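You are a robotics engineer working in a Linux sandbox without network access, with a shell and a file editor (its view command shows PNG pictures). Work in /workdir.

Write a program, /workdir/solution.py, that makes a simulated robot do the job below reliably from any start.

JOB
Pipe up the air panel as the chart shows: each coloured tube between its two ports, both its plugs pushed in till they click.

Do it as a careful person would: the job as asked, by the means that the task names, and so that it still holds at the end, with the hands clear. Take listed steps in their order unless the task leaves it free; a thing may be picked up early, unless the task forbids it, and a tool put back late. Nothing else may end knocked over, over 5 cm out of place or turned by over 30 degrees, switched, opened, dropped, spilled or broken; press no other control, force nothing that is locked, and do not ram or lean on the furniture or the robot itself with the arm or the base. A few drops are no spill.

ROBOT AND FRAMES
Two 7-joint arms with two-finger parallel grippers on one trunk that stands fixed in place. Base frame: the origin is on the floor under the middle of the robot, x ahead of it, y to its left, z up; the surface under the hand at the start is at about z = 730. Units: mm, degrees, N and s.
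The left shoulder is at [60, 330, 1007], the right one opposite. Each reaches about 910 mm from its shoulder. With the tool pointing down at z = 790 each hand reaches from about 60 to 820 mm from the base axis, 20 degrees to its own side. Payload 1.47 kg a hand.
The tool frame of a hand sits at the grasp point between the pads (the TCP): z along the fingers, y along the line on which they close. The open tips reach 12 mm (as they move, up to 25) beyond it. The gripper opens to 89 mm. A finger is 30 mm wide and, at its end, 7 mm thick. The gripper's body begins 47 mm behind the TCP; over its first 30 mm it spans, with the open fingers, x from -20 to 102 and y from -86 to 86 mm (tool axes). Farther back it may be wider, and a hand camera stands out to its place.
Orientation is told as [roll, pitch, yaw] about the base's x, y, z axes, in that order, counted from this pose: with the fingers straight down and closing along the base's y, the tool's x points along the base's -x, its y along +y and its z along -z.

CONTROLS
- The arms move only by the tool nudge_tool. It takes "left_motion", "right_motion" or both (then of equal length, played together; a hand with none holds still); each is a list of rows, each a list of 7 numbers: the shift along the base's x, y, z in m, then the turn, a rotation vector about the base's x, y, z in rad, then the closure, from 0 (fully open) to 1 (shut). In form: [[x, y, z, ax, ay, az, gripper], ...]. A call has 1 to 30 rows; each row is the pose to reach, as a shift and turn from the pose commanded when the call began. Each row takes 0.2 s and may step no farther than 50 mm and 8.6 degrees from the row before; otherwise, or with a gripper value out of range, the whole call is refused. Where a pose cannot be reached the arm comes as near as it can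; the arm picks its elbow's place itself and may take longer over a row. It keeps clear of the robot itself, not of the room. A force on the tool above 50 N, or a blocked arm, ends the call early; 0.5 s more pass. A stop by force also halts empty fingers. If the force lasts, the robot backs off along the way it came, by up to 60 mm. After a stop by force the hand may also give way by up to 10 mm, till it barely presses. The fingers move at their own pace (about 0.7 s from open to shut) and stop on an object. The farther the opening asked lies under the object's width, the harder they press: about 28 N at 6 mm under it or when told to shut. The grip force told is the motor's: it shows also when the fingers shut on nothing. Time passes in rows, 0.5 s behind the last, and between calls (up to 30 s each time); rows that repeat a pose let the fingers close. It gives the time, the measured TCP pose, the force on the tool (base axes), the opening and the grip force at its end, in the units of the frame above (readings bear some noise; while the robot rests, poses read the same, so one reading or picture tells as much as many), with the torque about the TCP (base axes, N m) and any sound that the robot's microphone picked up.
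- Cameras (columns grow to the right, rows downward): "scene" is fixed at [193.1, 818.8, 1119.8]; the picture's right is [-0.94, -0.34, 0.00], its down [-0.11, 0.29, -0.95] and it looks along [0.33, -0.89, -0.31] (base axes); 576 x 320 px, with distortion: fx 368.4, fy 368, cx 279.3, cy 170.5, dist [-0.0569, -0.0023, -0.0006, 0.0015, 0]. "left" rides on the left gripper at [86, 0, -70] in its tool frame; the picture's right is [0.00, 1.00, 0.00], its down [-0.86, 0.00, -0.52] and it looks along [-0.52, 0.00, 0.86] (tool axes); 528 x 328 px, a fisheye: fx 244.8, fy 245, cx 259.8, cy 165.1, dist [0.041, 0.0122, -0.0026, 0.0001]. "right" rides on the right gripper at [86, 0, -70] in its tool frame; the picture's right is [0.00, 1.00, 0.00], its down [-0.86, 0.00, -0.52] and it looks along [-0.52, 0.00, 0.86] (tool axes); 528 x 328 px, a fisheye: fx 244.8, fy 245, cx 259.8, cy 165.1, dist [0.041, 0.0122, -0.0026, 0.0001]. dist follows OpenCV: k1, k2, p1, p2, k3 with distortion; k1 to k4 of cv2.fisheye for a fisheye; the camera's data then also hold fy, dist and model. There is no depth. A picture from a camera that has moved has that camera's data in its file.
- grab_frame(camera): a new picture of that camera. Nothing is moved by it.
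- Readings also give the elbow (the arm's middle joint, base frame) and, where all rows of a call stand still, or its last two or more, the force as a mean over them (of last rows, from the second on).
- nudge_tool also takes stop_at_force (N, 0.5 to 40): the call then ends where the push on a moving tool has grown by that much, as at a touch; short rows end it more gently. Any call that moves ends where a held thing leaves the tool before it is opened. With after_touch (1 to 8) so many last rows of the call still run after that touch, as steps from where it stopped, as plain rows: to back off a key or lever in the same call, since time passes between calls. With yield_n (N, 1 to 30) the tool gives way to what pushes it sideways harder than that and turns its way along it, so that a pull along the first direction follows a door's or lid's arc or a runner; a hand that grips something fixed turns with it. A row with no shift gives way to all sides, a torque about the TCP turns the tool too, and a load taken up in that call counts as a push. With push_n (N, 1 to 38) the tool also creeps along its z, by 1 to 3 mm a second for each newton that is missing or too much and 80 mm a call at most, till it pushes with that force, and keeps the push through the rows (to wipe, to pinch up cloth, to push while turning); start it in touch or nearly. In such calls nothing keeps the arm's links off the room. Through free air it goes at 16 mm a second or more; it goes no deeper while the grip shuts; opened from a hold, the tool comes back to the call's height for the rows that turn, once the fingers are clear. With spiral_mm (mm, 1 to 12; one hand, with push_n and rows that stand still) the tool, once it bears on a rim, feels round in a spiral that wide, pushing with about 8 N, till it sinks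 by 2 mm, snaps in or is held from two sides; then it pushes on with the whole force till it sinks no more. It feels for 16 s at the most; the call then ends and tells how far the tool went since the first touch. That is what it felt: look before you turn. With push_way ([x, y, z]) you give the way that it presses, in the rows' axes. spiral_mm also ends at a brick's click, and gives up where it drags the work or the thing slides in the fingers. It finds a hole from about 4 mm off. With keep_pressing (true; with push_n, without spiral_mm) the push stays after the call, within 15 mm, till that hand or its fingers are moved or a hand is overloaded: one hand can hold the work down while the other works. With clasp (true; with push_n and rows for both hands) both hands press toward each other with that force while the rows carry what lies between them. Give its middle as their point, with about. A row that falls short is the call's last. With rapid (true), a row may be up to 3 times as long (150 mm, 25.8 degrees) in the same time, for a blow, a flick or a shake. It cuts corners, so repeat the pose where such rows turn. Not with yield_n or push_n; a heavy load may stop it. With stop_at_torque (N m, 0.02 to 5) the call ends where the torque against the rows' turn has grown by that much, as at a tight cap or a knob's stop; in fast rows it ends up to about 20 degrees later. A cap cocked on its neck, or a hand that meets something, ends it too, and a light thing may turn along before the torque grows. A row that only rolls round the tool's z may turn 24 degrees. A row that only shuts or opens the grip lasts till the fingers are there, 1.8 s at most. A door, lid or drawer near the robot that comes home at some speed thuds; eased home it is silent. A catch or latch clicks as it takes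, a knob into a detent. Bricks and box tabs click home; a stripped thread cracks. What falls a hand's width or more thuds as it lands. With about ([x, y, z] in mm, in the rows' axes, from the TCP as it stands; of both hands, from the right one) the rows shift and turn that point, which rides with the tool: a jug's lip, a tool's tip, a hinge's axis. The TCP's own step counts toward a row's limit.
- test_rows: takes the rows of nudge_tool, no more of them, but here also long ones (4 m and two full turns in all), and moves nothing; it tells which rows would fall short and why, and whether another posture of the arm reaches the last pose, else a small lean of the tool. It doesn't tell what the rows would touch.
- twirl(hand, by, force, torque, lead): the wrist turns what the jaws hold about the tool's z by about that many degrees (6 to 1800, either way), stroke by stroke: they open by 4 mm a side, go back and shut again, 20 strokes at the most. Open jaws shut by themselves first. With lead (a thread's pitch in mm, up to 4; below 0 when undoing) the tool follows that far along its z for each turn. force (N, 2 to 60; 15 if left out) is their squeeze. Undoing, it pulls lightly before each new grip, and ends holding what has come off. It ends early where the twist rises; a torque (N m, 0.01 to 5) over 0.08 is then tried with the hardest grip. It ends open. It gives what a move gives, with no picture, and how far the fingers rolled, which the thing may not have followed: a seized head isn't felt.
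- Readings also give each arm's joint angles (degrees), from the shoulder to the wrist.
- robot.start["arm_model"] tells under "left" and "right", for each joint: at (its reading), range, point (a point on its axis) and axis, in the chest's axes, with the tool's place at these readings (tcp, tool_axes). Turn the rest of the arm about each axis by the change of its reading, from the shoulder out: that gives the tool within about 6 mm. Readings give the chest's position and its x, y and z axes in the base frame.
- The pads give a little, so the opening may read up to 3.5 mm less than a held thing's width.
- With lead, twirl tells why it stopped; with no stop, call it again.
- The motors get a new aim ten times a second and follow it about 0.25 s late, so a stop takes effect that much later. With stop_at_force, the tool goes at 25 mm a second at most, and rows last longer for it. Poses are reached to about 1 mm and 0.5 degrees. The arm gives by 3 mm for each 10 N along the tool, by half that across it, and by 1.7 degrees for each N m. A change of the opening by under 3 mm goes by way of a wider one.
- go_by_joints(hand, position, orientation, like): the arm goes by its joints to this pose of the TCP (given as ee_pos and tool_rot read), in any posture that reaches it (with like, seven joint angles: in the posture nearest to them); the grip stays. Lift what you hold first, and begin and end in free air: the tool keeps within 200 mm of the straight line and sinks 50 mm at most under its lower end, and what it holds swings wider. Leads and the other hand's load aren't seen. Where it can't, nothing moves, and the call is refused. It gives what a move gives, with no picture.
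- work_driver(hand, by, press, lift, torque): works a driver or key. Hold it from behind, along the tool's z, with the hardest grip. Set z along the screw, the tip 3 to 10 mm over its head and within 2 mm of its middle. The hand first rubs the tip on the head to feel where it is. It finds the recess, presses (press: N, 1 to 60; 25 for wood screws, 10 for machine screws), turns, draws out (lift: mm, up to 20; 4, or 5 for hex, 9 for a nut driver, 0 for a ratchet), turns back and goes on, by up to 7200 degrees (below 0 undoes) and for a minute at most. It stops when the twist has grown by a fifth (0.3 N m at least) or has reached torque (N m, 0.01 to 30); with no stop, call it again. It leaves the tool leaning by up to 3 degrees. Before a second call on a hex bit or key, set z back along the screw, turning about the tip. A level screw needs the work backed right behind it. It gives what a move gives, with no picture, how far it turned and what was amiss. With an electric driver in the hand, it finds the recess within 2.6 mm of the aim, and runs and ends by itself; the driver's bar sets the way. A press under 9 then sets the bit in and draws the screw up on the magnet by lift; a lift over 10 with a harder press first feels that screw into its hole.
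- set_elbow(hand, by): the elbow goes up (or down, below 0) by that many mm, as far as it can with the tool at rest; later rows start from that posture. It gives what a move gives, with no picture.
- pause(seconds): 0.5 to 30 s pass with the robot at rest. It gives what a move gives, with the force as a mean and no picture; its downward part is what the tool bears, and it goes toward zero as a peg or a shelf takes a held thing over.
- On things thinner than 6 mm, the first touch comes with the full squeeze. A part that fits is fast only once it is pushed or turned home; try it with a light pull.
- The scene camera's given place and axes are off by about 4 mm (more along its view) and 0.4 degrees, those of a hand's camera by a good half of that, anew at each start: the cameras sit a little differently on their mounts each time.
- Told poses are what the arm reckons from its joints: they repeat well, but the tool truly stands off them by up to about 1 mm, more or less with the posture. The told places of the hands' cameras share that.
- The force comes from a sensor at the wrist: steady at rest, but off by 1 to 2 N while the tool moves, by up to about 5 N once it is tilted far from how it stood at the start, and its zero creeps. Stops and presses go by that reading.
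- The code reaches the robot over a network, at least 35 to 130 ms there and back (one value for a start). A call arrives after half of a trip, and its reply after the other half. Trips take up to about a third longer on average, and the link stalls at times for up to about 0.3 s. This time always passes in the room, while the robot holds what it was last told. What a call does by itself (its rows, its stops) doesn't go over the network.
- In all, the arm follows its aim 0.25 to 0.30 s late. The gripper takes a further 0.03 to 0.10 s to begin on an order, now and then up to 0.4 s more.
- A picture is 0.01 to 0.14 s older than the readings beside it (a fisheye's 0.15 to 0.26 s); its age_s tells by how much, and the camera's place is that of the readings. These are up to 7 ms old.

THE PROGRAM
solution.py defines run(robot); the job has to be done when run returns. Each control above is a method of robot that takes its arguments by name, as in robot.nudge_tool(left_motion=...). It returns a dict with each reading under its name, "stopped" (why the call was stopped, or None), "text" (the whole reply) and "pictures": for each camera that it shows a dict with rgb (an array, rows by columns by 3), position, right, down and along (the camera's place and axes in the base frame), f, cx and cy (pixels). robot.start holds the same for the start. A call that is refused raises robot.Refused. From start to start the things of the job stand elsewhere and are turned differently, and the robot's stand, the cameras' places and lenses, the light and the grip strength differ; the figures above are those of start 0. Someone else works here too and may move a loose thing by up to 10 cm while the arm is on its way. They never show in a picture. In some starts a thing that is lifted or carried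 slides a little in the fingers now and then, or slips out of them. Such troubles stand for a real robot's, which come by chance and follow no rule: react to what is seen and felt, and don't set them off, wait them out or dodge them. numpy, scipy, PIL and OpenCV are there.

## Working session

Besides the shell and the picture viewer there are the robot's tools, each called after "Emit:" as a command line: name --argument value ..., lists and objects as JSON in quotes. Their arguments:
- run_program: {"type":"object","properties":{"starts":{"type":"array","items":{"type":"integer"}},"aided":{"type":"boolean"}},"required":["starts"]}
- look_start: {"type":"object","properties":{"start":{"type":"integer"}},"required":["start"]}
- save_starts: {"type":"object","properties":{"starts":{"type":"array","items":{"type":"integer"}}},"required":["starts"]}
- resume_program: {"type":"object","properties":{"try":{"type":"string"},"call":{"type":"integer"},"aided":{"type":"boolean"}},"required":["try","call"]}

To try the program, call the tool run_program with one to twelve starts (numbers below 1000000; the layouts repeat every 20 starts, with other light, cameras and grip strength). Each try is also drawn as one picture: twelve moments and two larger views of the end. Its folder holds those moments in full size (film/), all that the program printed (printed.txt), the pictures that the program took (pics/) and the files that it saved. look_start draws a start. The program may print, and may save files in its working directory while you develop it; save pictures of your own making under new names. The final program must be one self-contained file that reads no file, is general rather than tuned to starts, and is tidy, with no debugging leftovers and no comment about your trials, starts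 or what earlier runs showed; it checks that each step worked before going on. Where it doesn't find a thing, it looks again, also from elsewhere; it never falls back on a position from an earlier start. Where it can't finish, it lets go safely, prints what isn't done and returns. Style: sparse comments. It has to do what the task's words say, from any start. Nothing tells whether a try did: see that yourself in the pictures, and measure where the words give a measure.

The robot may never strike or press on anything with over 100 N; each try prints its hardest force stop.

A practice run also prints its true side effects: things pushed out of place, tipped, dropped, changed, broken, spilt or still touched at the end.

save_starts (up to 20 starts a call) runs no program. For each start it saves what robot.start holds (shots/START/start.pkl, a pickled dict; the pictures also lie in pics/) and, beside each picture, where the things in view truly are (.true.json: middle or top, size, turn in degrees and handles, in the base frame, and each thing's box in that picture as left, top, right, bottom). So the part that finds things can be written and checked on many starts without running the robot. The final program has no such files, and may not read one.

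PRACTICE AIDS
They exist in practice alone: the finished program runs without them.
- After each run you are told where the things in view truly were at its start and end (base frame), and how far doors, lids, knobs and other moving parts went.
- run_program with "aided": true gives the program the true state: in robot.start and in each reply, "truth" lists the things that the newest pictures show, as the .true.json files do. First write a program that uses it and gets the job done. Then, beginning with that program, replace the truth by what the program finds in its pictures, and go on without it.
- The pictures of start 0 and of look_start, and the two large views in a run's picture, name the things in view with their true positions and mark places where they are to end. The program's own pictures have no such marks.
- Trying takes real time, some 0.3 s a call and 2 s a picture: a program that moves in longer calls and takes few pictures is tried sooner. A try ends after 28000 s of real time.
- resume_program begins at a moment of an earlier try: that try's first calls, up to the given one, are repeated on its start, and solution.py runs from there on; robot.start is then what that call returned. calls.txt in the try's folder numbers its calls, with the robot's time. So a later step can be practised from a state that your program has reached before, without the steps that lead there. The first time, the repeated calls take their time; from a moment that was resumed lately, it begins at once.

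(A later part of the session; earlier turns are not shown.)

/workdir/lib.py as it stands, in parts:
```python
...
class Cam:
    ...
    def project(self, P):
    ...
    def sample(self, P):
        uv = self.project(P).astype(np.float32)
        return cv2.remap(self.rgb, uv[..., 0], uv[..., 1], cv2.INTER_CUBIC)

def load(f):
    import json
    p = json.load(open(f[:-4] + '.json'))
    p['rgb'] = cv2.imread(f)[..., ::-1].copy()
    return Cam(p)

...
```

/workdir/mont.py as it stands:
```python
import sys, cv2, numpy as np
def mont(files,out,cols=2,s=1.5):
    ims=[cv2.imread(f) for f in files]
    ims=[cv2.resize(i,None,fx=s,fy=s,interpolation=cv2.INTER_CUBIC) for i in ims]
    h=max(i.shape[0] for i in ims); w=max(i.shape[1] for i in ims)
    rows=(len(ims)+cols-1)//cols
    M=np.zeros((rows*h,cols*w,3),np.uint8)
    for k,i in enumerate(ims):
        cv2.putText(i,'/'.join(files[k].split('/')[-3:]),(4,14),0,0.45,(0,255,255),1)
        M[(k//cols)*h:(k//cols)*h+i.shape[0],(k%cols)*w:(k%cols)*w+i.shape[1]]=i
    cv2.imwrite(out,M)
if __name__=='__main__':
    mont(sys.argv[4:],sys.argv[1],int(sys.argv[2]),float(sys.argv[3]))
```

View /workdir/v/a.png

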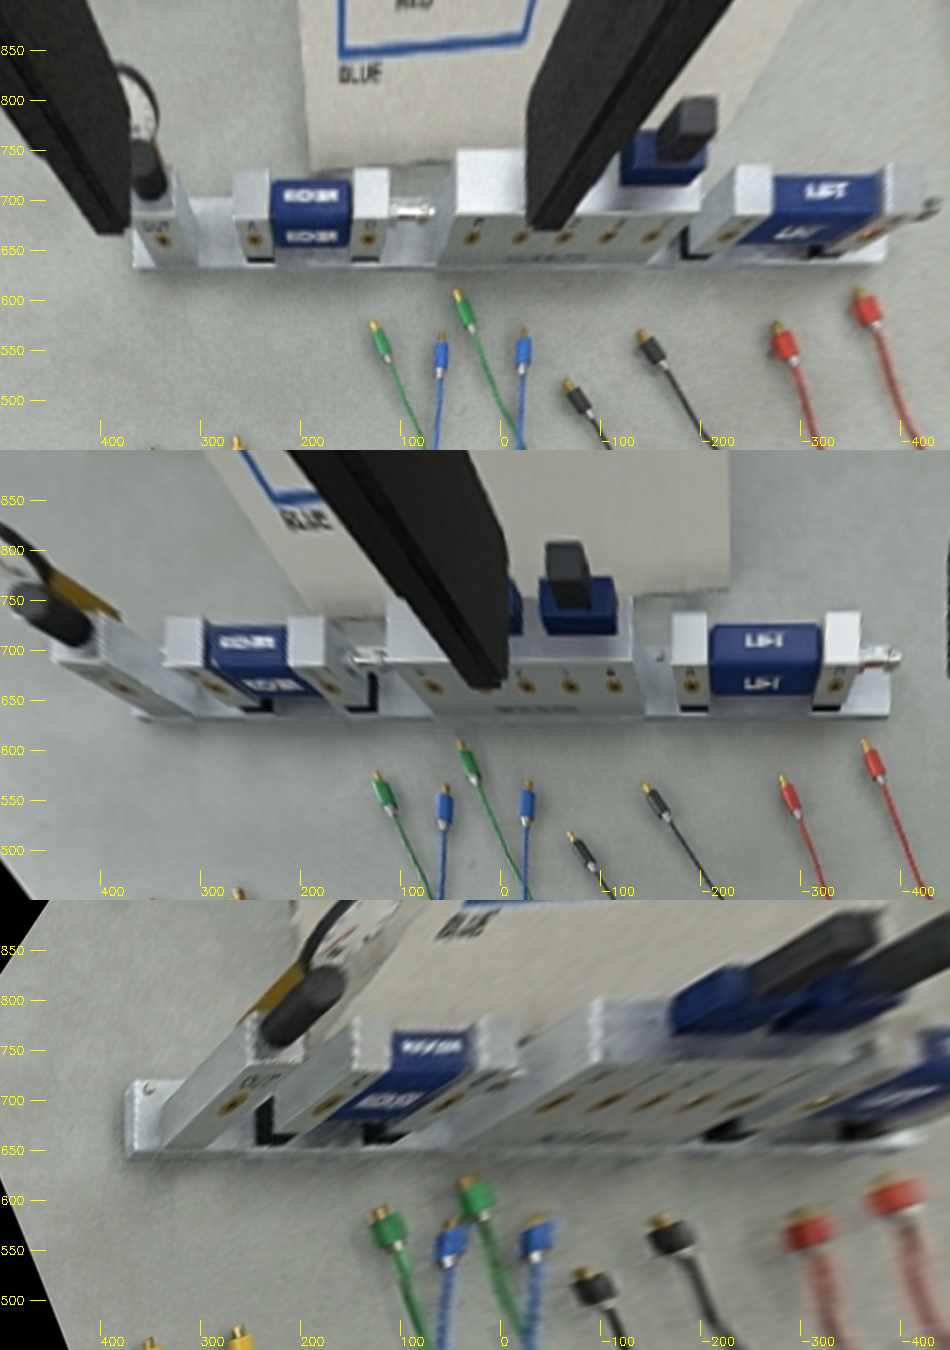

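```bash
cd /workdir; cat > mot.py <<'E'

def rot_of(rpy):
    return Rot.from_euler("xyz", rpy, degrees=True)

class Bot:
    def __init__(self, robot):
        self.r = robot
        self.s = robot.start
        self.g = {"left": 0.0, "right": 0.0}
    def pos(self, h): return np.array(self.s[h + "_ee_pos"], float)
    def rot(self, h): return rot_of(self.s[h + "_tool_rot"])
    def rows(self, h, p, rpy, g, step=40):
        d = (np.array(p, float) - self.pos(h)) / 1000
        w = (rot_of(rpy) * self.rot(h).inv()).as_rotvec() if rpy is not None else np.zeros(3)
        n = int(max(1, math.ceil(np.linalg.norm(d) * 1000 / step), math.ceil(np.degrees(np.linalg.norm(w)) / 8)))
        return [[*(d * k / n), *(w * k / n), g] for k in range(1, n + 1)]
    def go(self, h, p, rpy=None, g=None, step=40, hold=1, **kw):
        if g is not None: self.g[h] = g
        rows = self.rows(h, p, rpy, self.g[h], step)
        rows += [rows[-1]] * hold
        self.s = self.r.nudge_tool(**{h + "_motion": [[float(v) for v in r] for r in rows]}, **kw)
        s = self.s
        print(h, 'go', np.round(p, 1), rpy, '->', s[h + '_ee_pos'], s[h + '_tool_rot'], 'F', s[h + '_wrist_force'], 'w', s[h + '_width'], s[h + '_grip_force'], s['stopped'], 't', s['time'], list(s['pictures']))
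        return s
    def look(self, c):
        s = self.r.grab_frame(camera=c)
        return Cam(s["pictures"][c])
E
cat lib.py mot.py > solution.py; cat >> solution.py <<'E'

def run(robot):
    b = Bot(robot)
    b.go('right', [420, -350, 1000], [0, 0, 0])
    print(b.s['text']); print(b.s.keys())
    b.go('left', [500, 0, 950], [0, -25, 0]); s = robot.grab_frame(camera='left'); print(s.keys(), s['text'])
    b.go('left', [600, 20, 950], [0, -25, 0]); b.look('left')
    b.go('left', [560, 200, 850], [0, 0, 0]); b.look('left')
    b.go('left', [600, 300, 790], [0, 0, 0]); b.look('left')
    b.go('left', [600, 180, 790], [0, 0, 0]); b.look('left')
    b.go('left', [600, 0, 790], [0, 0, 0]); b.look('left')
    b.go('left', [500, 300, 850], [0, 0, 0]); b.look('left')
    b.go('right', [600, -250, 790], [0, 0, 0]); b.look('right')
    b.go('right', [600, -100, 790], [0, 0, 0]); b.look('right')
    b.go('right', [500, -350, 900], [0, 0, 0]); b.look('right')
    b.go('left', [440, 267, 790], [0, 0, 8], 0.6); b.look('left')
    b.go('left', [438, 266.5, 755], [0, 0, 8], 0.6); b.look('left')
    b.go('left', [438, 266.5, 735], [0, 0, 8], 0.6, stop_at_force=5); b.look('left'); b.look('scene')
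    print(b.s['text'])
E
```

```text
(no output)
```

Emit:
run_program --starts '[0]'

```text
start 0: the program ran to its end; ended at 27 s after 28 calls; force stops 0; side effects: none; picture: runs/002_start0/film.png
truly, at the start (base frame, mm): blue air tube middle [421.0, 26.0, 735.0]; blue plug middle [547.0, 61.0, 736.0], turned -92.0 degrees; blue plug middle [551.0, -22.0, 737.0], turned -92.0 degrees; red air tube middle [456.0, -377.0, 733.0]; red plug middle [556.0, -286.0, 736.0], turned -67.0 degrees; red plug middle [591.0, -369.0, 736.0], turned -67.0 degrees; yellow air tube middle [310.0, 295.0, 730.0]; yellow plug middle [430.0, 355.0, 736.0], turned -82.0 degrees; yellow plug middle [442.0, 267.0, 736.0], turned -82.0 degrees; green air tube middle [458.0, 32.0, 734.0]; green plug middle [561.0, 123.0, 736.0], turned -67.0 degrees; green plug middle [591.0, 37.0, 736.0], turned -68.0 degrees; black air tube middle [421.0, -186.0, 733.0]; black plug middle [501.0, -77.0, 736.0], turned -56.0 degrees; black plug middle [551.0, -152.0, 736.0], turned -56.0 degrees
truly, at the end (base frame, mm): blue air tube middle [421.0, 26.0, 735.0]; blue plug middle [547.0, 61.0, 736.0], turned -92.0 degrees; blue plug middle [551.0, -22.0, 737.0], turned -92.0 degrees; red air tube middle [456.0, -377.0, 733.0]; red plug middle [556.0, -286.0, 736.0], turned -67.0 degrees; red plug middle [591.0, -369.0, 736.0], turned -67.0 degrees; yellow air tube middle [310.0, 295.0, 730.0]; yellow plug middle [430.0, 355.0, 736.0], turned -82.0 degrees; yellow plug middle [442.0, 267.0, 736.0], turned -82.0 degrees; green air tube middle [458.0, 32.0, 734.0]; green plug middle [561.0, 123.0, 736.0], turned -67.0 degrees; green plug middle [591.0, 37.0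, 736.0], turned -68.0 degrees; black air tube middle [421.0, -186.0, 733.0]; black plug middle [501.0, -77.0, 736.0], turned -56.0 degrees; black plug middle [551.0, -152.0, 736.0], turned -56.0 degrees; ear defenders middle [910.0, -550.0, 771.0], turned -78.0 degrees
600  20 950] [0, -25, 0] -> [600.3, 20.4, 950.1] [0.0, -24.9, 0.0] F [0.6, 0.8, 0.7] w 88.8 0.1 None t 5.0 []
left go [560 200 850] [0, 0, 0] -> [559.3, 200.5, 850.7] [-0.3, 0.0, 0.1] F [-0.5, -0.3, 0.0] w 88.8 0.0 None t 7.1 []
left go [600 300 790] [0, 0, 0] -> [600.6, 299.9, 789.8] [0.1, -0.3, 0.1] F [-0.2, -0.5, 0.3] w 88.8 0.1 None t 8.7 []
left go [600 180 790] [0, 0, 0] -> [600.1, 179.0, 789.9] [0.4, 0.0, -0.2] F [-0.1, 0.5, 0.3] w 88.8 0.1 None t 10.3 []
left go [600   0 790] [0, 0, 0] -> [599.7, 0.7, 789.9] [0.1, 0.4, 0.1] F [0.1, -0.3, 0.0] w 88.8 0.0 None t 12.2 []
left go [500 300 850] [0, 0, 0] -> [499.6, 299.8, 850.1] [-0.1, -0.2, 0.0] F [0.1, -0.1, 0.2] w 88.8 0.0 None t 14.9 []
right go [ 600 -250  790] [0, 0, 0] -> [600.2, -250.3, 790.1] [-0.1, 0.1, 0.0] F [-0.2, -0.7, 0.0] w 88.8 0.0 None t 17.4 []
right go [ 600 -100  790] [0, 0, 0] -> [600.1, -100.1, 789.4] [0.1, -0.1, 0.0] F [0.2, -0.1, 0.1] w 88.8 0.0 None t 19.8 []
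right go [ 500 -350  900] [0, 0, 0] -> [500.0, -350.1, 900.4] [0.1, -0.2, 0.0] F [-0.4, -0.4, 0.0] w 88.8 0.1 None t 23.0 []
left go [440 267 790] [0, 0, 8] -> [440.3, 266.5, 789.9] [0.0, 0.2, 8.0] F [-0.1, -0.4, 0.0] w 36.0 0.1 None t 24.5 []
left go [438.  266.5 755. ] [0, 0, 8] -> [438.0, 266.2, 755.0] [0.0, 0.2, 8.0] F [0.4, -0.1, 0.5] w 36.0 0.1 None t 25.5 []
left go [438.  266.5 735. ] [0, 0, 8] -> [437.4, 266.5, 754.8] [0.0, 0.2, 8.0] F [-0.3, -0.2, 1.1] w 36.0 0.1 stopped in row 1 (left hand): the force on the tool changed by as much as was asked; the commanded pose now lies on the row's line, as far along as the tool got t 26.5 []
time: 26.5
left_ee_pos: [437.4, 266.5, 754.8]
left_tool_rot: [0.0, 0.2, 8.0]
left_wrist_force: [-0.3, -0.2, 1.1]
left_wrist_torque: [0.07, 0.0, 0.0]
left_width: 36.0
left_grip_force: 0.1
left_joint angles: [5.6, 9.9, 3.7, 147.0, -1.3, 23.3, -161.5]
left_elbow: [161.2, 317.0, 1286.8]
right_ee_pos: [500.5, -349.9, 900.6]
right_tool_rot: [0.1, -0.2, 0.0]
right_wrist_force: [-0.1, -0.1, 0.4]
right_wrist_torque: [0.02, -0.02, 0.0]
right_width: 88.8
right_grip_force: 0.1
right_joint angles: [90.1, -31.5, -85.7, 127.3, -36.5, 60.8, -155.1]
right_elbow: [113.3, -479.9, 1259.1]
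left joints allow a turn about the tool's z of: [20.0, -360.0]
chest position: [0.1, 0.1, 1007.1]
chest axes: [[1.0, 0.0, 0.0], [0.0, 1.0, 0.0], [0.0, 0.0, 1.0]]
stopped in row 1 (left hand): the force on the tool changed by as much as was asked; the commanded pose now lies on the row's line, as far along as the tool got
```

```bash
cd /workdir; ls runs/002_start0 runs/002_start0/pics; head -60 runs/002_start0/printed.txt; cat runs/002_start0/calls.txt | head; python3 mont.py v/a.png 3 1.2 runs/002_start0/pics/0{0[1-9],[1-9]?}_*.png
```

```text
runs/002_start0:
calls.txt
film
film.png
pics
printed.txt
solution.py

runs/002_start0/pics:
000_left.json
000_left.png
000_right.json
000_right.png
000_scene.json
000_scene.png
003_left.json
003_left.png
006_left.json
006_left.png
008_left.json
008_left.png
010_left.json
010_left.png
013_left.json
013_left.png
015_left.json
015_left.png
017_left.json
017_left.png
020_right.json
020_right.png
022_right.json
022_right.png
025_right.json
025_right.png
027_left.json
027_left.png
029_left.json
029_left.png
031_left.json
031_left.png
032_scene.json
032_scene.png
right go [ 420 -350 1000] [0, 0, 0] -> [419.7, -350.0, 999.8] [-0.1, 0.1, 0.0] F [-0.1, 0.3, -0.1] w 88.8 0.1 None t 1.6 []
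time: 1.6
left_ee_pos: [425.7, 181.2, 1058.1]
left_tool_rot: [-0.1, -0.1, 0.0]
left_wrist_force: [-0.1, -0.1, 0.5]
left_wrist_torque: [0.03, -0.02, 0.0]
left_width: 88.8
left_grip_force: 0.0
left_joint angles: [39.1, -17.1, -14.6, 118.9, -4.3, 77.7, -154.0]
left_elbow: [39.1, 363.9, 1302.1]
right_ee_pos: [419.7, -350.0, 999.8]
right_tool_rot: [-0.1, 0.1, 0.0]
right_wrist_force: [-0.1, 0.3, -0.1]
right_wrist_torque: [-0.04, -0.01, 0.01]
right_width: 88.8
right_grip_force: 0.1
right_joint angles: [68.0, -45.7, -54.3, 130.9, -36.0, 81.9, -150.3]
right_elbow: [28.9, -521.0, 1234.2]
right joints allow a turn about the tool's z of: [360.0, -50.0]
chest position: [0.1, 0.1, 1007.1]
chest axes: [[1.0, -0.0001, 0.0], [0.0001, 1.0, 0.0], [0.0, 0.0, 1.0]]
dict_keys(['stopped', 'text', 'time', 'left_ee_pos', 'left_tool_rot', 'left_wrist_force', 'left_wrist_torque', 'left_width', 'left_grip_force', 'left_joint angles', 'left_elbow', 'right_ee_pos', 'right_tool_rot', 'right_wrist_force', 'right_wrist_torque', 'right_width', 'right_grip_force', 'right_joint angles', 'right_elbow', "right joints allow a turn about the tool's z of", 'chest position', 'chest axes', 'pictures'])
left go [500   0 950] [0, -25, 0] -> [499.9, -0.1, 949.3] [0.1, -24.9, -0.1] F [0.6, 0.8, 0.7] w 88.8 0.0 None t 3.6 []
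dict_keys(['stopped', 'text', 'taken', 'pictures']) taken
left go [600  20 950] [0, -25, 0] -> [600.3, 20.4, 950.1] [0.0, -24.9, 0.0] F [0.6, 0.8, 0.7] w 88.8 0.1 None t 5.0 []
left go [560 200 850] [0, 0, 0] -> [559.3, 200.5, 850.7] [-0.3, 0.0, 0.1] F [-0.5, -0.3, 0.0] w 88.8 0.0 None t 7.1 []
left go [600 300 790] [0, 0, 0] -> [600.6, 299.9, 789.8] [0.1, -0.3, 0.1] F [-0.2, -0.5, 0.3] w 88.8 0.1 None t 8.7 []
left go [600 180 790] [0, 0, 0] -> [600.1, 179.0, 789.9] [0.4, 0.0, -0.2] F [-0.1, 0.5, 0.3] w 88.8 0.1 None t 10.3 []
left go [600   0 790] [0, 0, 0] -> [599.7, 0.7, 789.9] [0.1, 0.4, 0.1] F [0.1, -0.3, 0.0] w 88.8 0.0 None t 12.2 []
left go [500 300 850] [0, 0, 0] -> [499.6, 299.8, 850.1] [-0.1, -0.2, 0.0] F [0.1, -0.1, 0.2] w 88.8 0.0 None t 14.9 []
right go [ 600 -250  790] [0, 0, 0] -> [600.2, -250.3, 790.1] [-0.1, 0.1, 0.0] F [-0.2, -0.7, 0.0] w 88.8 0.0 None t 17.4 []
right go [ 600 -100  790] [0, 0, 0] -> [600.1, -100.1, 789.4] [0.1, -0.1, 0.0] F [0.2, -0.1, 0.1] w 88.8 0.0 None t 19.8 []
right go [ 500 -350  900] [0, 0, 0] -> [500.0, -350.1, 900.4] [0.1, -0.2, 0.0] F [-0.4, -0.4, 0.0] w 88.8 0.1 None t 23.0 []
left go [440 267 790] [0, 0, 8] -> [440.3, 266.5, 789.9] [0.0, 0.2, 8.0] F [-0.1, -0.4, 0.0] w 36.0 0.1 None t 24.5 []
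left go [438.  266.5 755. ] [0, 0, 8] -> [438.0, 266.2, 755.0] [0.0, 0.2, 8.0] F [0.4, -0.1, 0.5] w 36.0 0.1 None t 25.5 []
left go [438.  266.5 735. ] [0, 0, 8] -> [437.4, 266.5, 754.8] [0.0, 0.2, 8.0] F [-0.3, -0.2, 1.1] w 36.0 0.1 stopped in row 1 (left hand): the force on the tool changed by as much as was asked; the commanded pose now lies on the row's line, as far along as the tool got t 26.5 []
time: 26.5
left_ee_pos: [437.4, 266.5, 754.8]
left_tool_rot: [0.0, 0.2, 8.0]
left_wrist_force: [-0.3, -0.2, 1.1]
left_wrist_torque: [0.07, 0.0, 0.0]
left_width: 36.0
left_grip_force: 0.1
left_joint angles: [5.6, 9.9, 3.7, 147.0, -1.3, 23.3, -161.5]
left_elbow: [161.2, 317.0, 1286.8]
right_ee_pos: [500.5, -349.9, 900.6]
right_tool_rot: [0.1, -0.2, 0.0]
right_wrist_force: [-0.1, -0.1, 0.4]
right_wrist_torque: [0.02, -0.02, 0.0]
right_width: 88.8
right_grip_force: 0.1
right_joint angles: [90.1, -31.5, -85.7, 127.3, -36.5, 60.8, -155.1]
right_elbow: [113.3, -479.9, 1259.1]
left joints allow a turn about the tool's z of: [20.0, -360.0]
chest position: [0.1, 0.1, 1007.1]
chest axes: [[1.0, 0.0, 0.0], [0.0, 1.0, 0.0], [0.0, 0.0, 1.0]]
stopped in row 1 (left hand): the force on the tool changed by as much as was asked; the commanded pose now lies on the row's line, as far along as the tool got
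1 1.6 s nudge_tool
2 3.6 s nudge_tool
3 3.6 s grab_frame
4 5.0 s nudge_tool
5 5.1 s grab_frame
6 7.1 s nudge_tool
7 7.1 s grab_frame
8 8.7 s nudge_tool
9 8.7 s grab_frame
10 10.3 s nudge_tool
```

View /workdir/v/a.png

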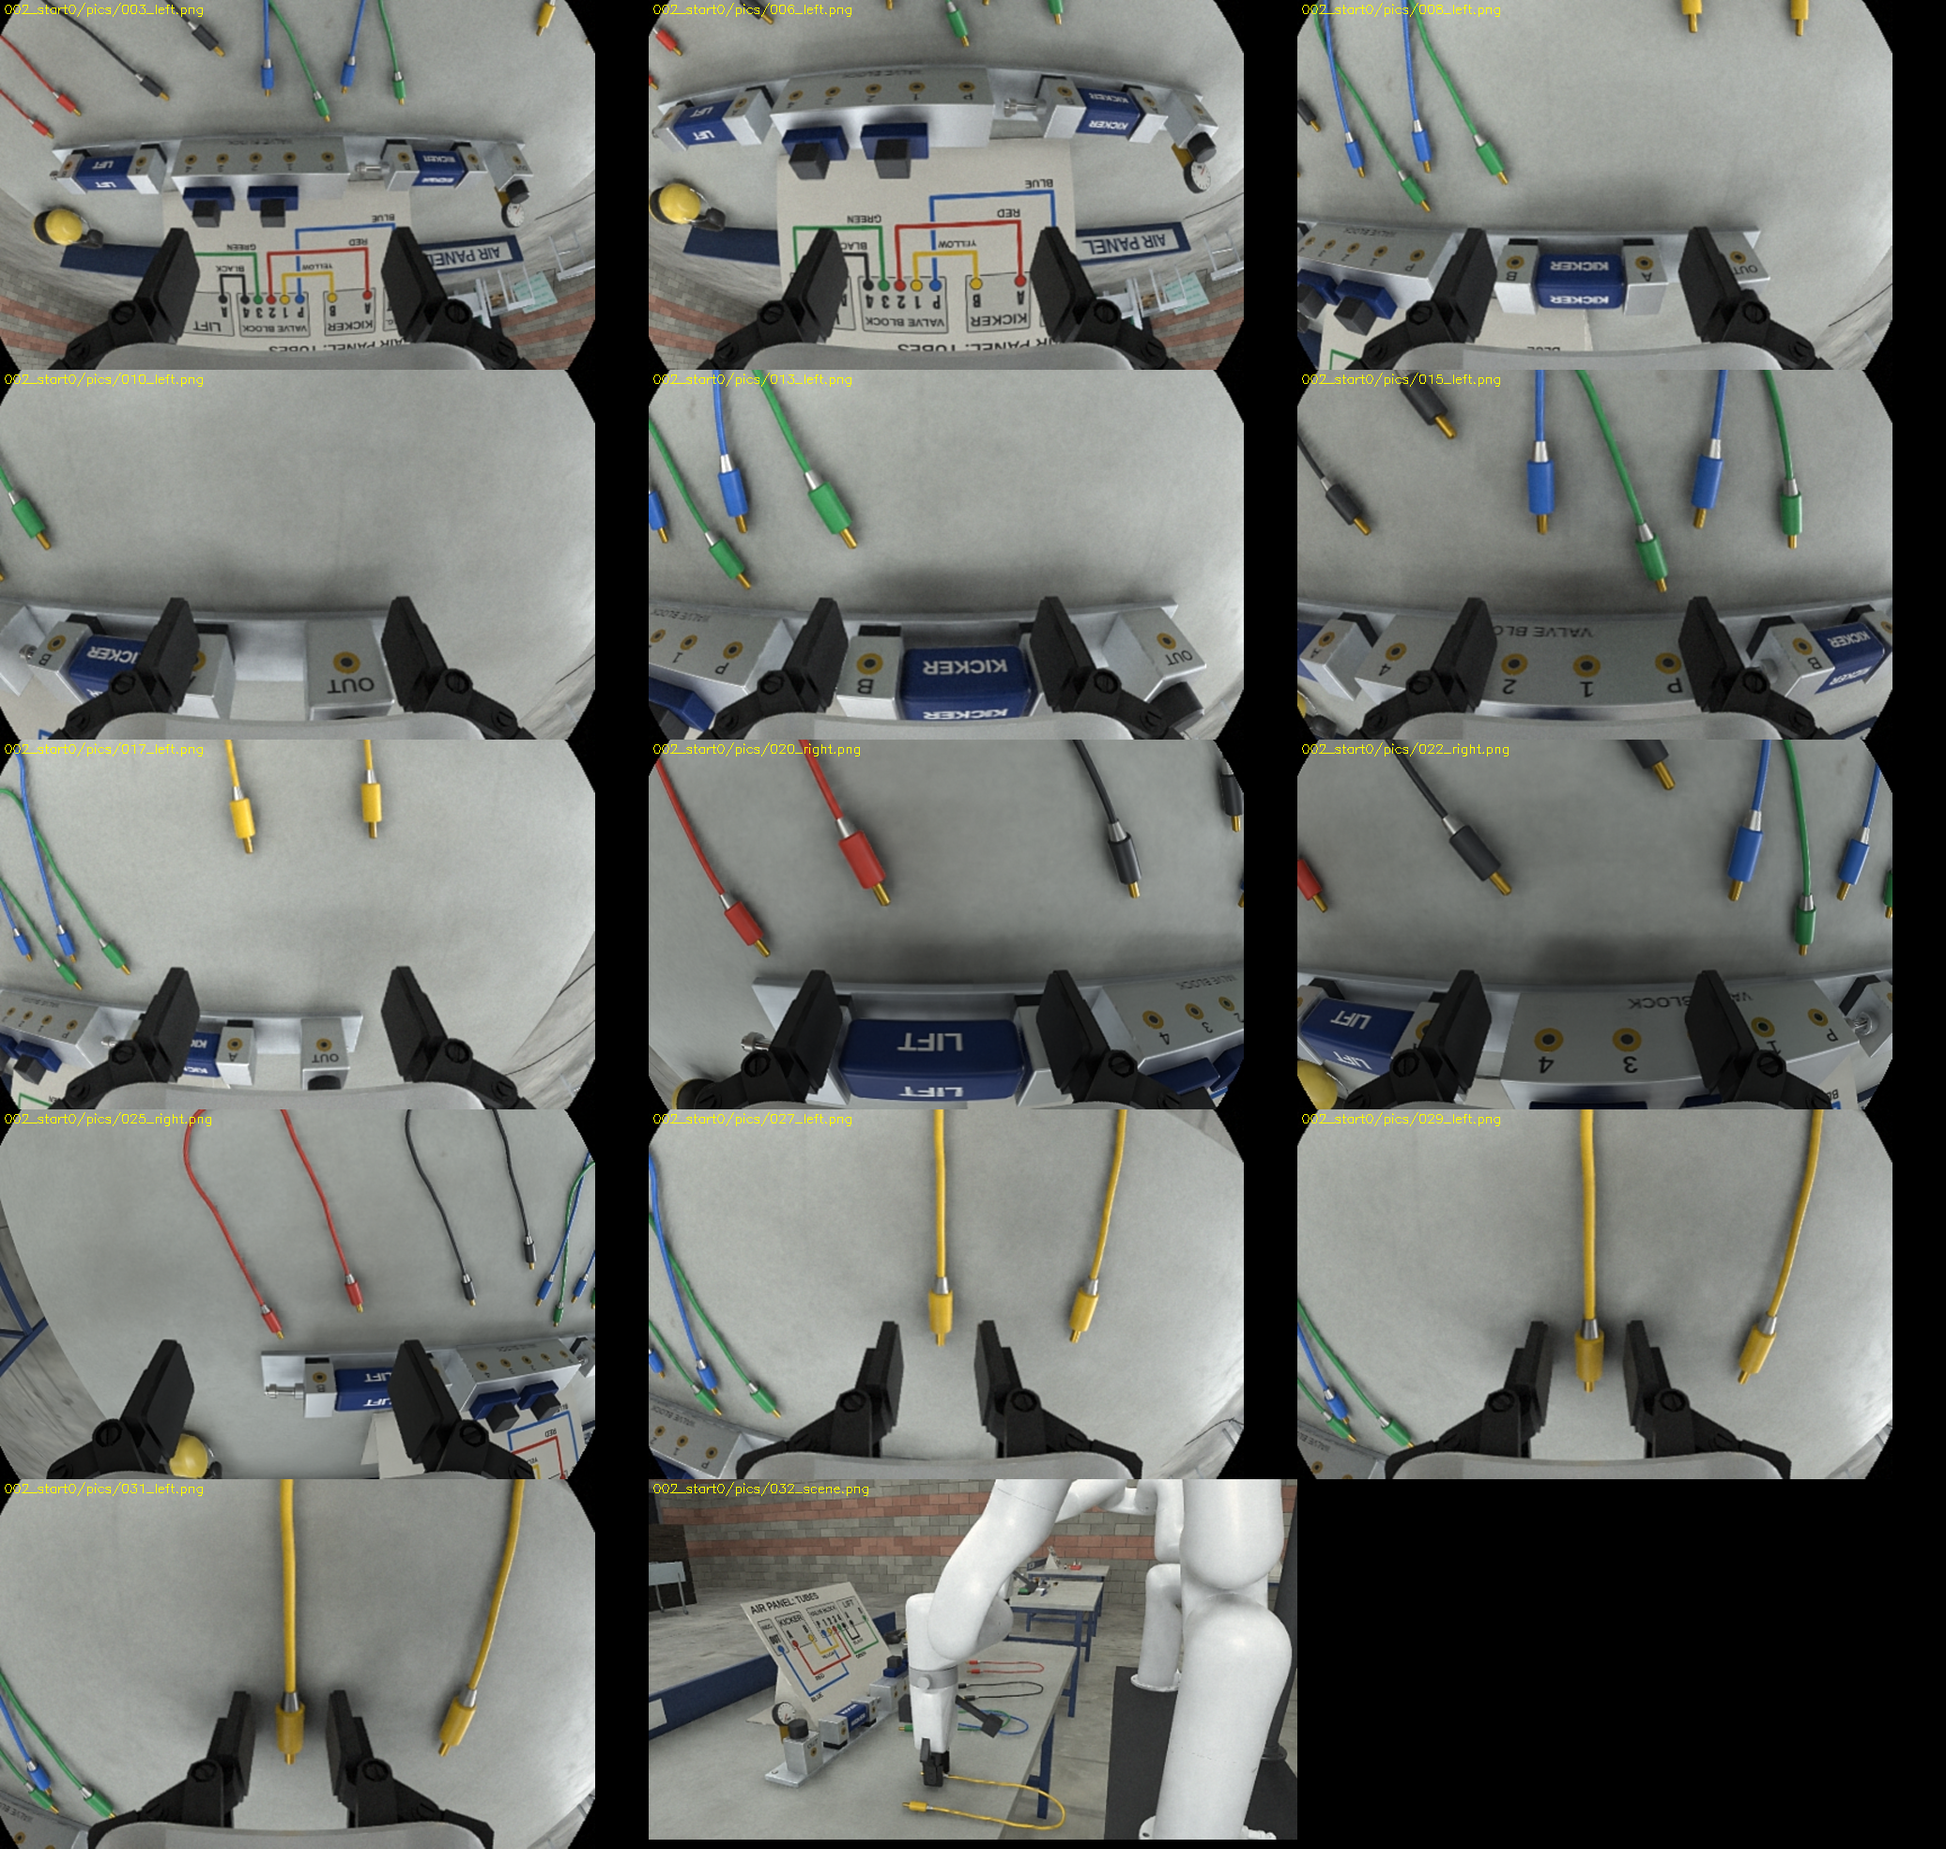

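```bash
cd /workdir; cat > t2.py <<'E'
from lib import *
import glob
D='runs/002_start0/pics/'
# sweep for panel plane
out=[]
for f in ['003_left','006_left','008_left','010_left','013_left','015_left','017_left','020_right','022_right','025_right']:
    cam=load(D+f+'.png')
    Z,Y=np.meshgrid(np.arange(810,725,-.5),np.arange(400,-420,-.5),indexing='ij')
    im=cam.sample(np.stack([Y*0+641,Y,Z],-1))[...,::-1].copy()
    for y in range(-400,500,50): cv2.putText(im,str(y),(2*(400-y),165),0,.4,(0,255,255)); cv2.line(im,(2*(400-y),140),(2*(400-y),155),(0,255,255))
    for z in (750,770,790): cv2.putText(im,str(z),(0,2*(810-z)+4),0,.4,(0,255,255))
    out.append(im)
cv2.imwrite('v/a.png',np.vstack(out))
a=cv2.imread(D+'015_left.png'); b=cv2.imread(D+'031_left.png')
cv2.imwrite('v/b.png',np.hstack([cv2.resize(a[30:320,170:400],None,fx=4,fy=4,interpolation=cv2.INTER_CUBIC),cv2.resize(b[30:320,170:400],None,fx=4,fy=4,interpolation=cv2.INTER_CUBIC)]))
E
python3 t2.py
```

```text
(no output)
```

View /workdir/v/a.png

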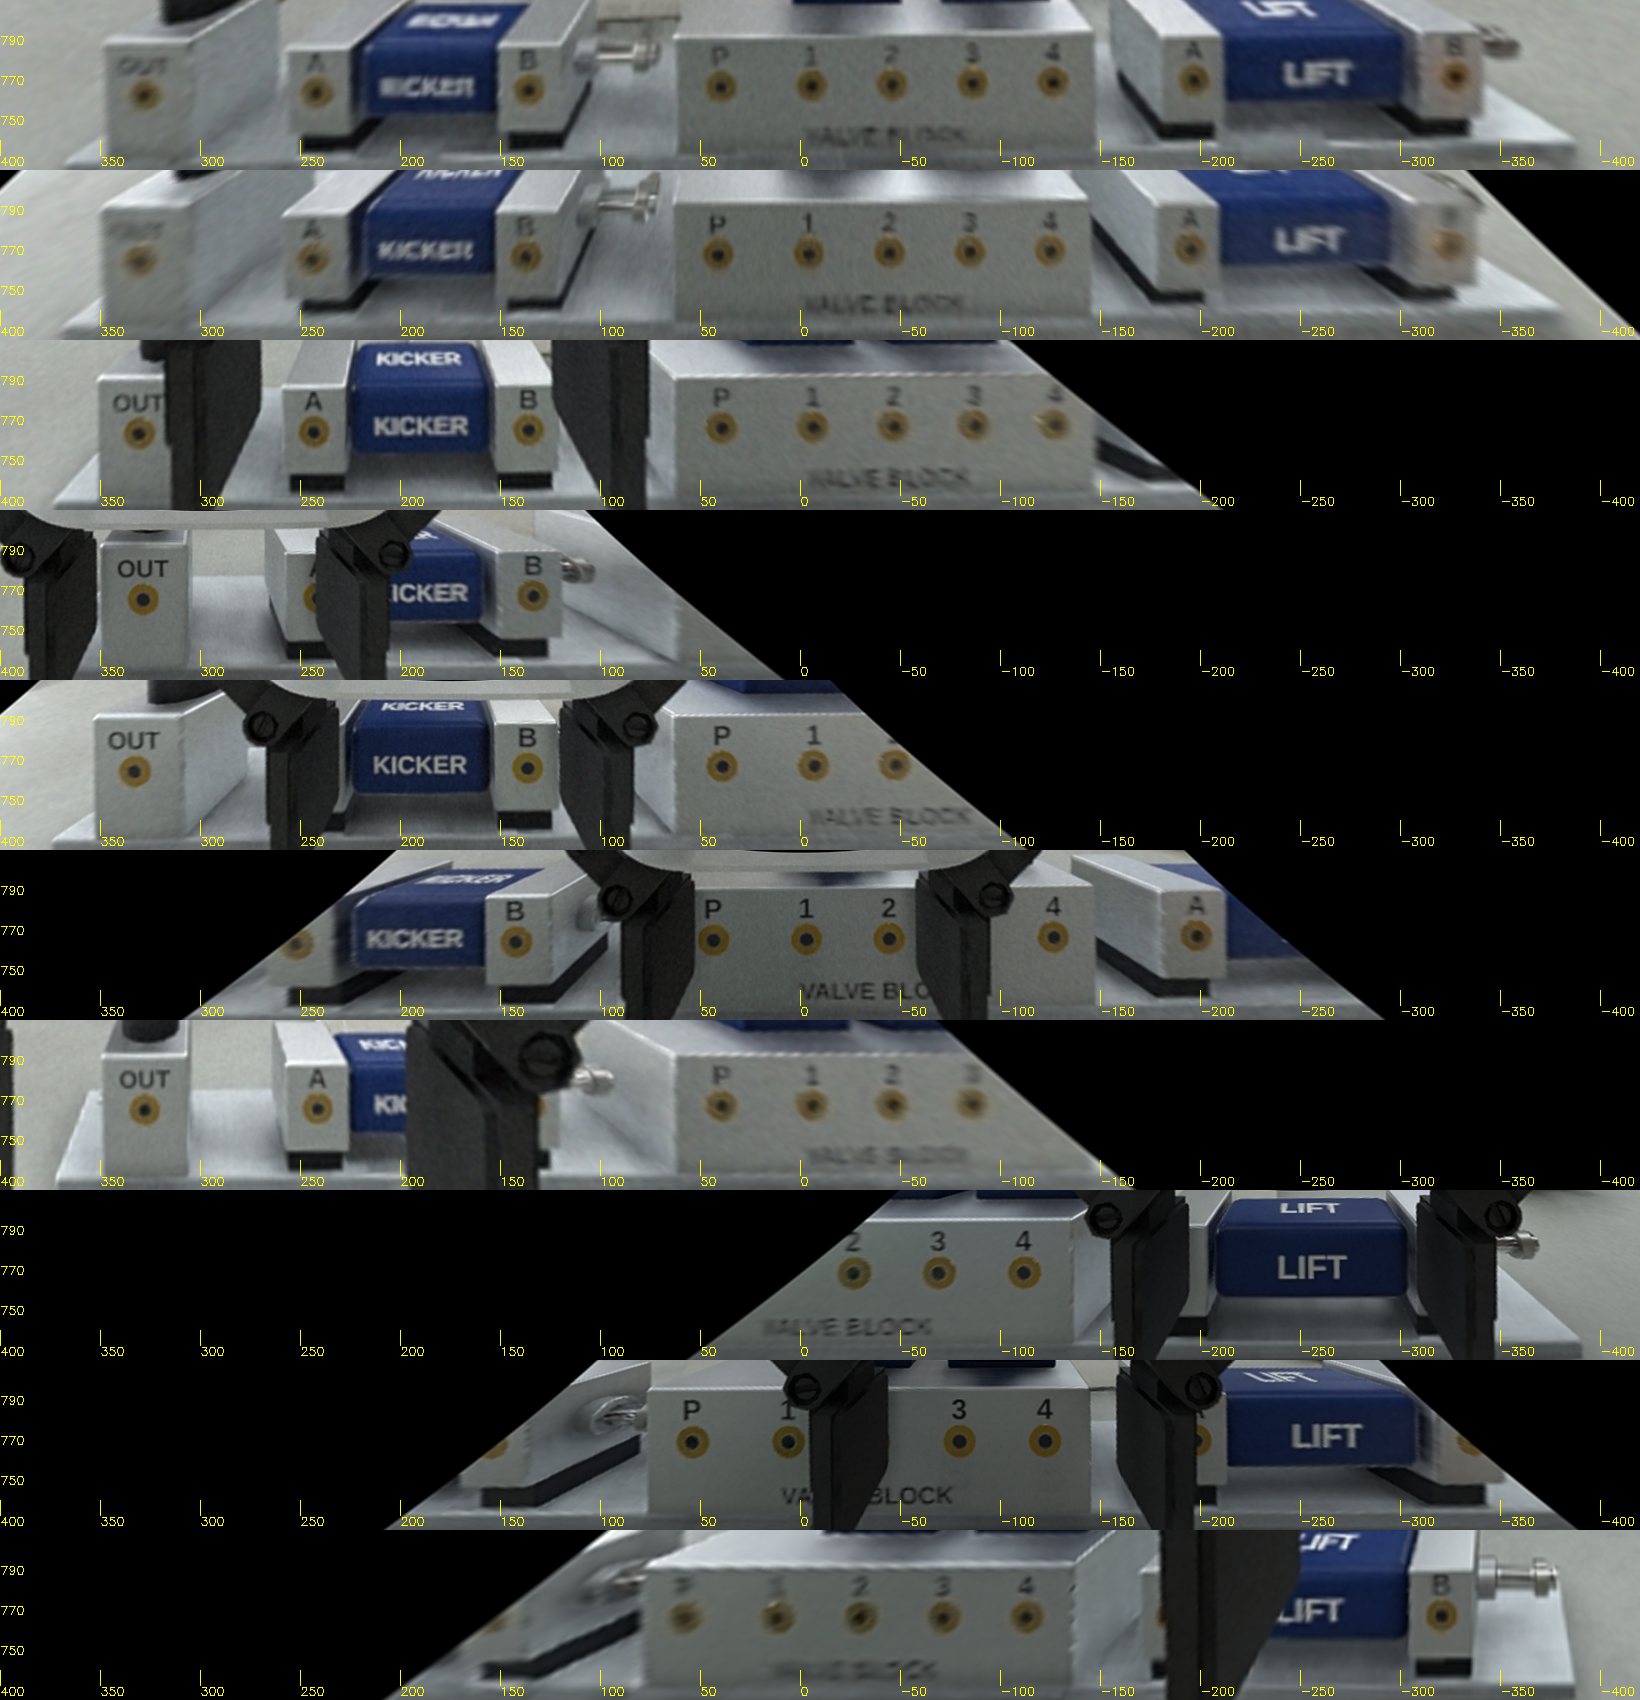

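View /workdir/v/b.png

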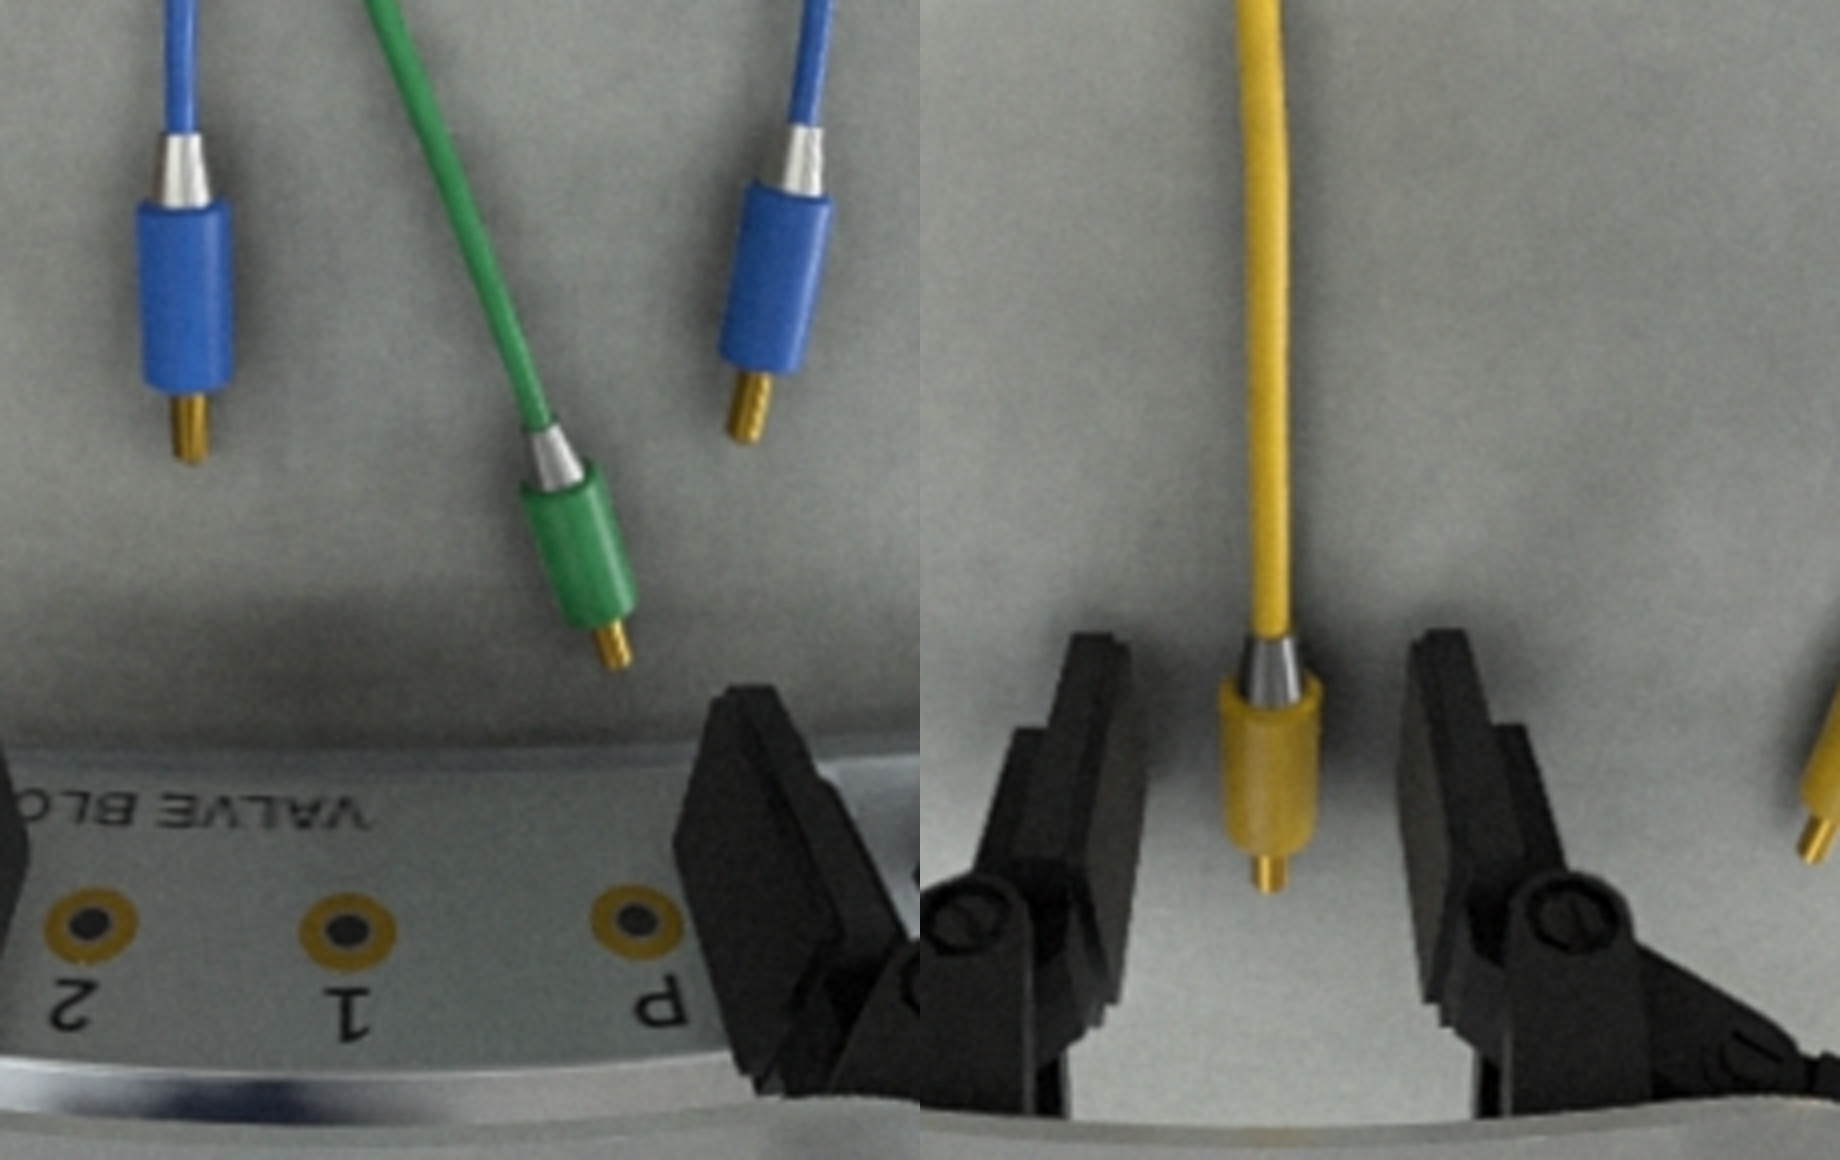

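```bash
cd /workdir; cat > t3.py <<'E'
from lib import *
from scipy.optimize import least_squares
D='runs/002_start0/pics/'
ys=[329,242,135,40,-4,-45,-85,-125,-196,-325]
def ring(cam,y0,x=641):
    Z,Y=np.meshgrid(np.arange(790,745,-.5),np.arange(y0+18,y0-18,-.5),indexing='ij')
    P=np.stack([Y*0+x,Y,Z],-1)
    im=cam.sample(P).astype(np.float32)
    yel=(im[...,0]-im[...,2])/(im.sum(-1)/3+20)
    yy,xx=np.mgrid[-20:21,-20:21]*.5; r=np.hypot(xx,yy)
    T=((r<7.5)&(r>3.2)).astype(np.float32); T=cv2.GaussianBlur(T,(0,0),1.2)
    m=cv2.matchTemplate(yel,T,cv2.TM_CCOEFF_NORMED)
    i,j=np.unravel_index(m.argmax(),m.shape)
    if m.max()<.88 or i in(0,m.shape[0]-1) or j in (0,m.shape[1]-1): return None
    di=.5*(m[i-1,j]-m[i+1,j])/(m[i-1,j]-2*m[i,j]+m[i+1,j]); dj=.5*(m[i,j-1]-m[i,j+1])/(m[i,j-1]-2*m[i,j]+m[i,j+1])
    return cam.project(np.array([x,y0+18-.5*(j+dj+20),790-.5*(i+di+20)]))
obs=[]
for f in ['003_left','006_left','008_left','010_left','013_left','015_left','017_left','020_right','022_right','025_right']:
    cam=load(D+f+'.png')
    for k,y in enumerate(ys):
        uv=ring(cam,y+(6 if 'right' in f else 0))
        if uv is not None: obs.append((cam,'right' in f,k,uv,f))
print(len(obs))
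import copy
def res(p):
    P=p[:30].reshape(10,3); r=[]
    for cam,h,k,uv,f in obs:
        c=copy.copy(cam); d=p[30+6*h:36+6*h]
        c.pos=cam.pos+d[:3]@cam.R; c.R=Rot.from_rotvec(np.radians(d[3:])).as_matrix()@cam.R
        r+=list((c.project(P[k])-uv)/.4)
    return np.r_[r,p[30:]/np.tile([2,2,2,.25,.25,.25],2)]
p0=np.r_[np.array([[641,y,768] for y in ys]).ravel(),np.zeros(12)]
s=least_squares(res,p0,loss='soft_l1')
np.set_printoptions(precision=2,suppress=True)
P=s.x[:30].reshape(10,3)
print(P,s.x[30:],np.diff(P[:,1]))
r=res(s.x)[:-12].reshape(-1,2)*.4
for o,e in zip(obs,r): print(o[4],o[2],e)
E
python3 t3.py
```

```text
34
[[ 635.7   329.47  775.41]
 [ 636.2   244.64  774.86]
 [ 636.33  139.59  774.9 ]
 [ 636.95   44.19  774.4 ]
 [ 637.33   -1.17  774.11]
 [ 637.59  -41.7   773.96]
 [ 638.86  -82.41  773.  ]
 [ 637.15 -121.86  774.34]
 [ 589.68 -119.13  809.44]
 [ 734.61 -311.57  686.55]] [ 1.26  2.06 -6.1   0.14 -0.38 -0.29 -1.71  2.19  1.4   0.03  0.05 -0.24] [ -84.83 -105.05  -95.4   -45.35  -40.53  -40.71  -39.45    2.73 -192.44]
003_left 3 [0.74 0.62]
003_left 4 [0.64 0.43]
003_left 5 [0.35 0.19]
003_left 6 [0.33 0.03]
003_left 7 [ 0.42 -0.16]
006_left 2 [-0.06  0.04]
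006_left 3 [-0.18 -0.21]
006_left 4 [-0.28 -0.14]
006_left 5 [-0.46 -0.17]
006_left 6 [-0.28  0.13]
006_left 7 [-0.56 -0.56]
008_left 0 [0.08 0.04]
008_left 1 [-0.01 -0.03]
008_left 2 [-0.1   0.02]
008_left 3 [-0.32 -0.  ]
008_left 4 [-0.34 -0.  ]
010_left 0 [0.01 0.03]
010_left 2 [-0.29  0.02]
013_left 0 [-0.07 -0.17]
013_left 2 [ 0.42 -0.16]
013_left 3 [ 0.26 -0.14]
013_left 4 [ 0.31 -0.15]
013_left 5 [ 0.11 -0.09]
015_left 2 [-0.08  0.11]
015_left 3 [-0.06  0.06]
015_left 4 [-0.02  0.05]
015_left 5 [0.01 0.08]
015_left 7 [0.08 0.16]
015_left 8 [-0. -0.]
017_left 0 [-0.04  0.14]
017_left 1 [0.01 0.03]
020_right 7 [-0.05  0.14]
022_right 6 [ 0.01 -0.09]
025_right 9 [-0.  0.]
```

```bash
cd /workdir; cat lib.py mot.py > solution.py; cat >> solution.py <<'E'

def tr(s, name):
    for t in s.get('truth', []):
        if name in t['name']: print('    ', t)

def run(robot):
    b = Bot(robot)
    def look(c):
        s = robot.grab_frame(camera=c); tr(s, 'yellow')
    b.go('right', [420, -350, 1000], [0, 0, 0])
    b.go('left', [436, 266, 790], [0, 0, 8], 0.65)
    b.go('left', [436, 266, 757], [0, 0, 8], 0.65); look('left')
    b.go('left', [436, 266, 757], [0, 0, 8], 1.0, hold=3); look('left')
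    b.go('left', [436, 266, 800], [0, 0, 8]); look('left'); look('scene')
    b.go('left', [560, 140, 797], [0, 0, 0], step=20); look('left'); look('scene')
    b.go('left', [600, 139.6, 795.3], [0, 0, 0], step=20); look('left')
    b.go('left', [604, 139.6, 795.3], [0, 0, 0], step=20); look('left')
    for x in range(606, 624, 2):
        s = b.go('left', [x, 139.6, 795.3], [0, 0, 0], step=2)
        print([l for l in s['text'].split('\n') if 'sound' in l or 'click' in l], s['left_wrist_torque'])
        if abs(s['left_wrist_force'][0]) > 25: break
    print(s['text'])
    look('left'); look('scene')
E
```

```text
(no output)
```

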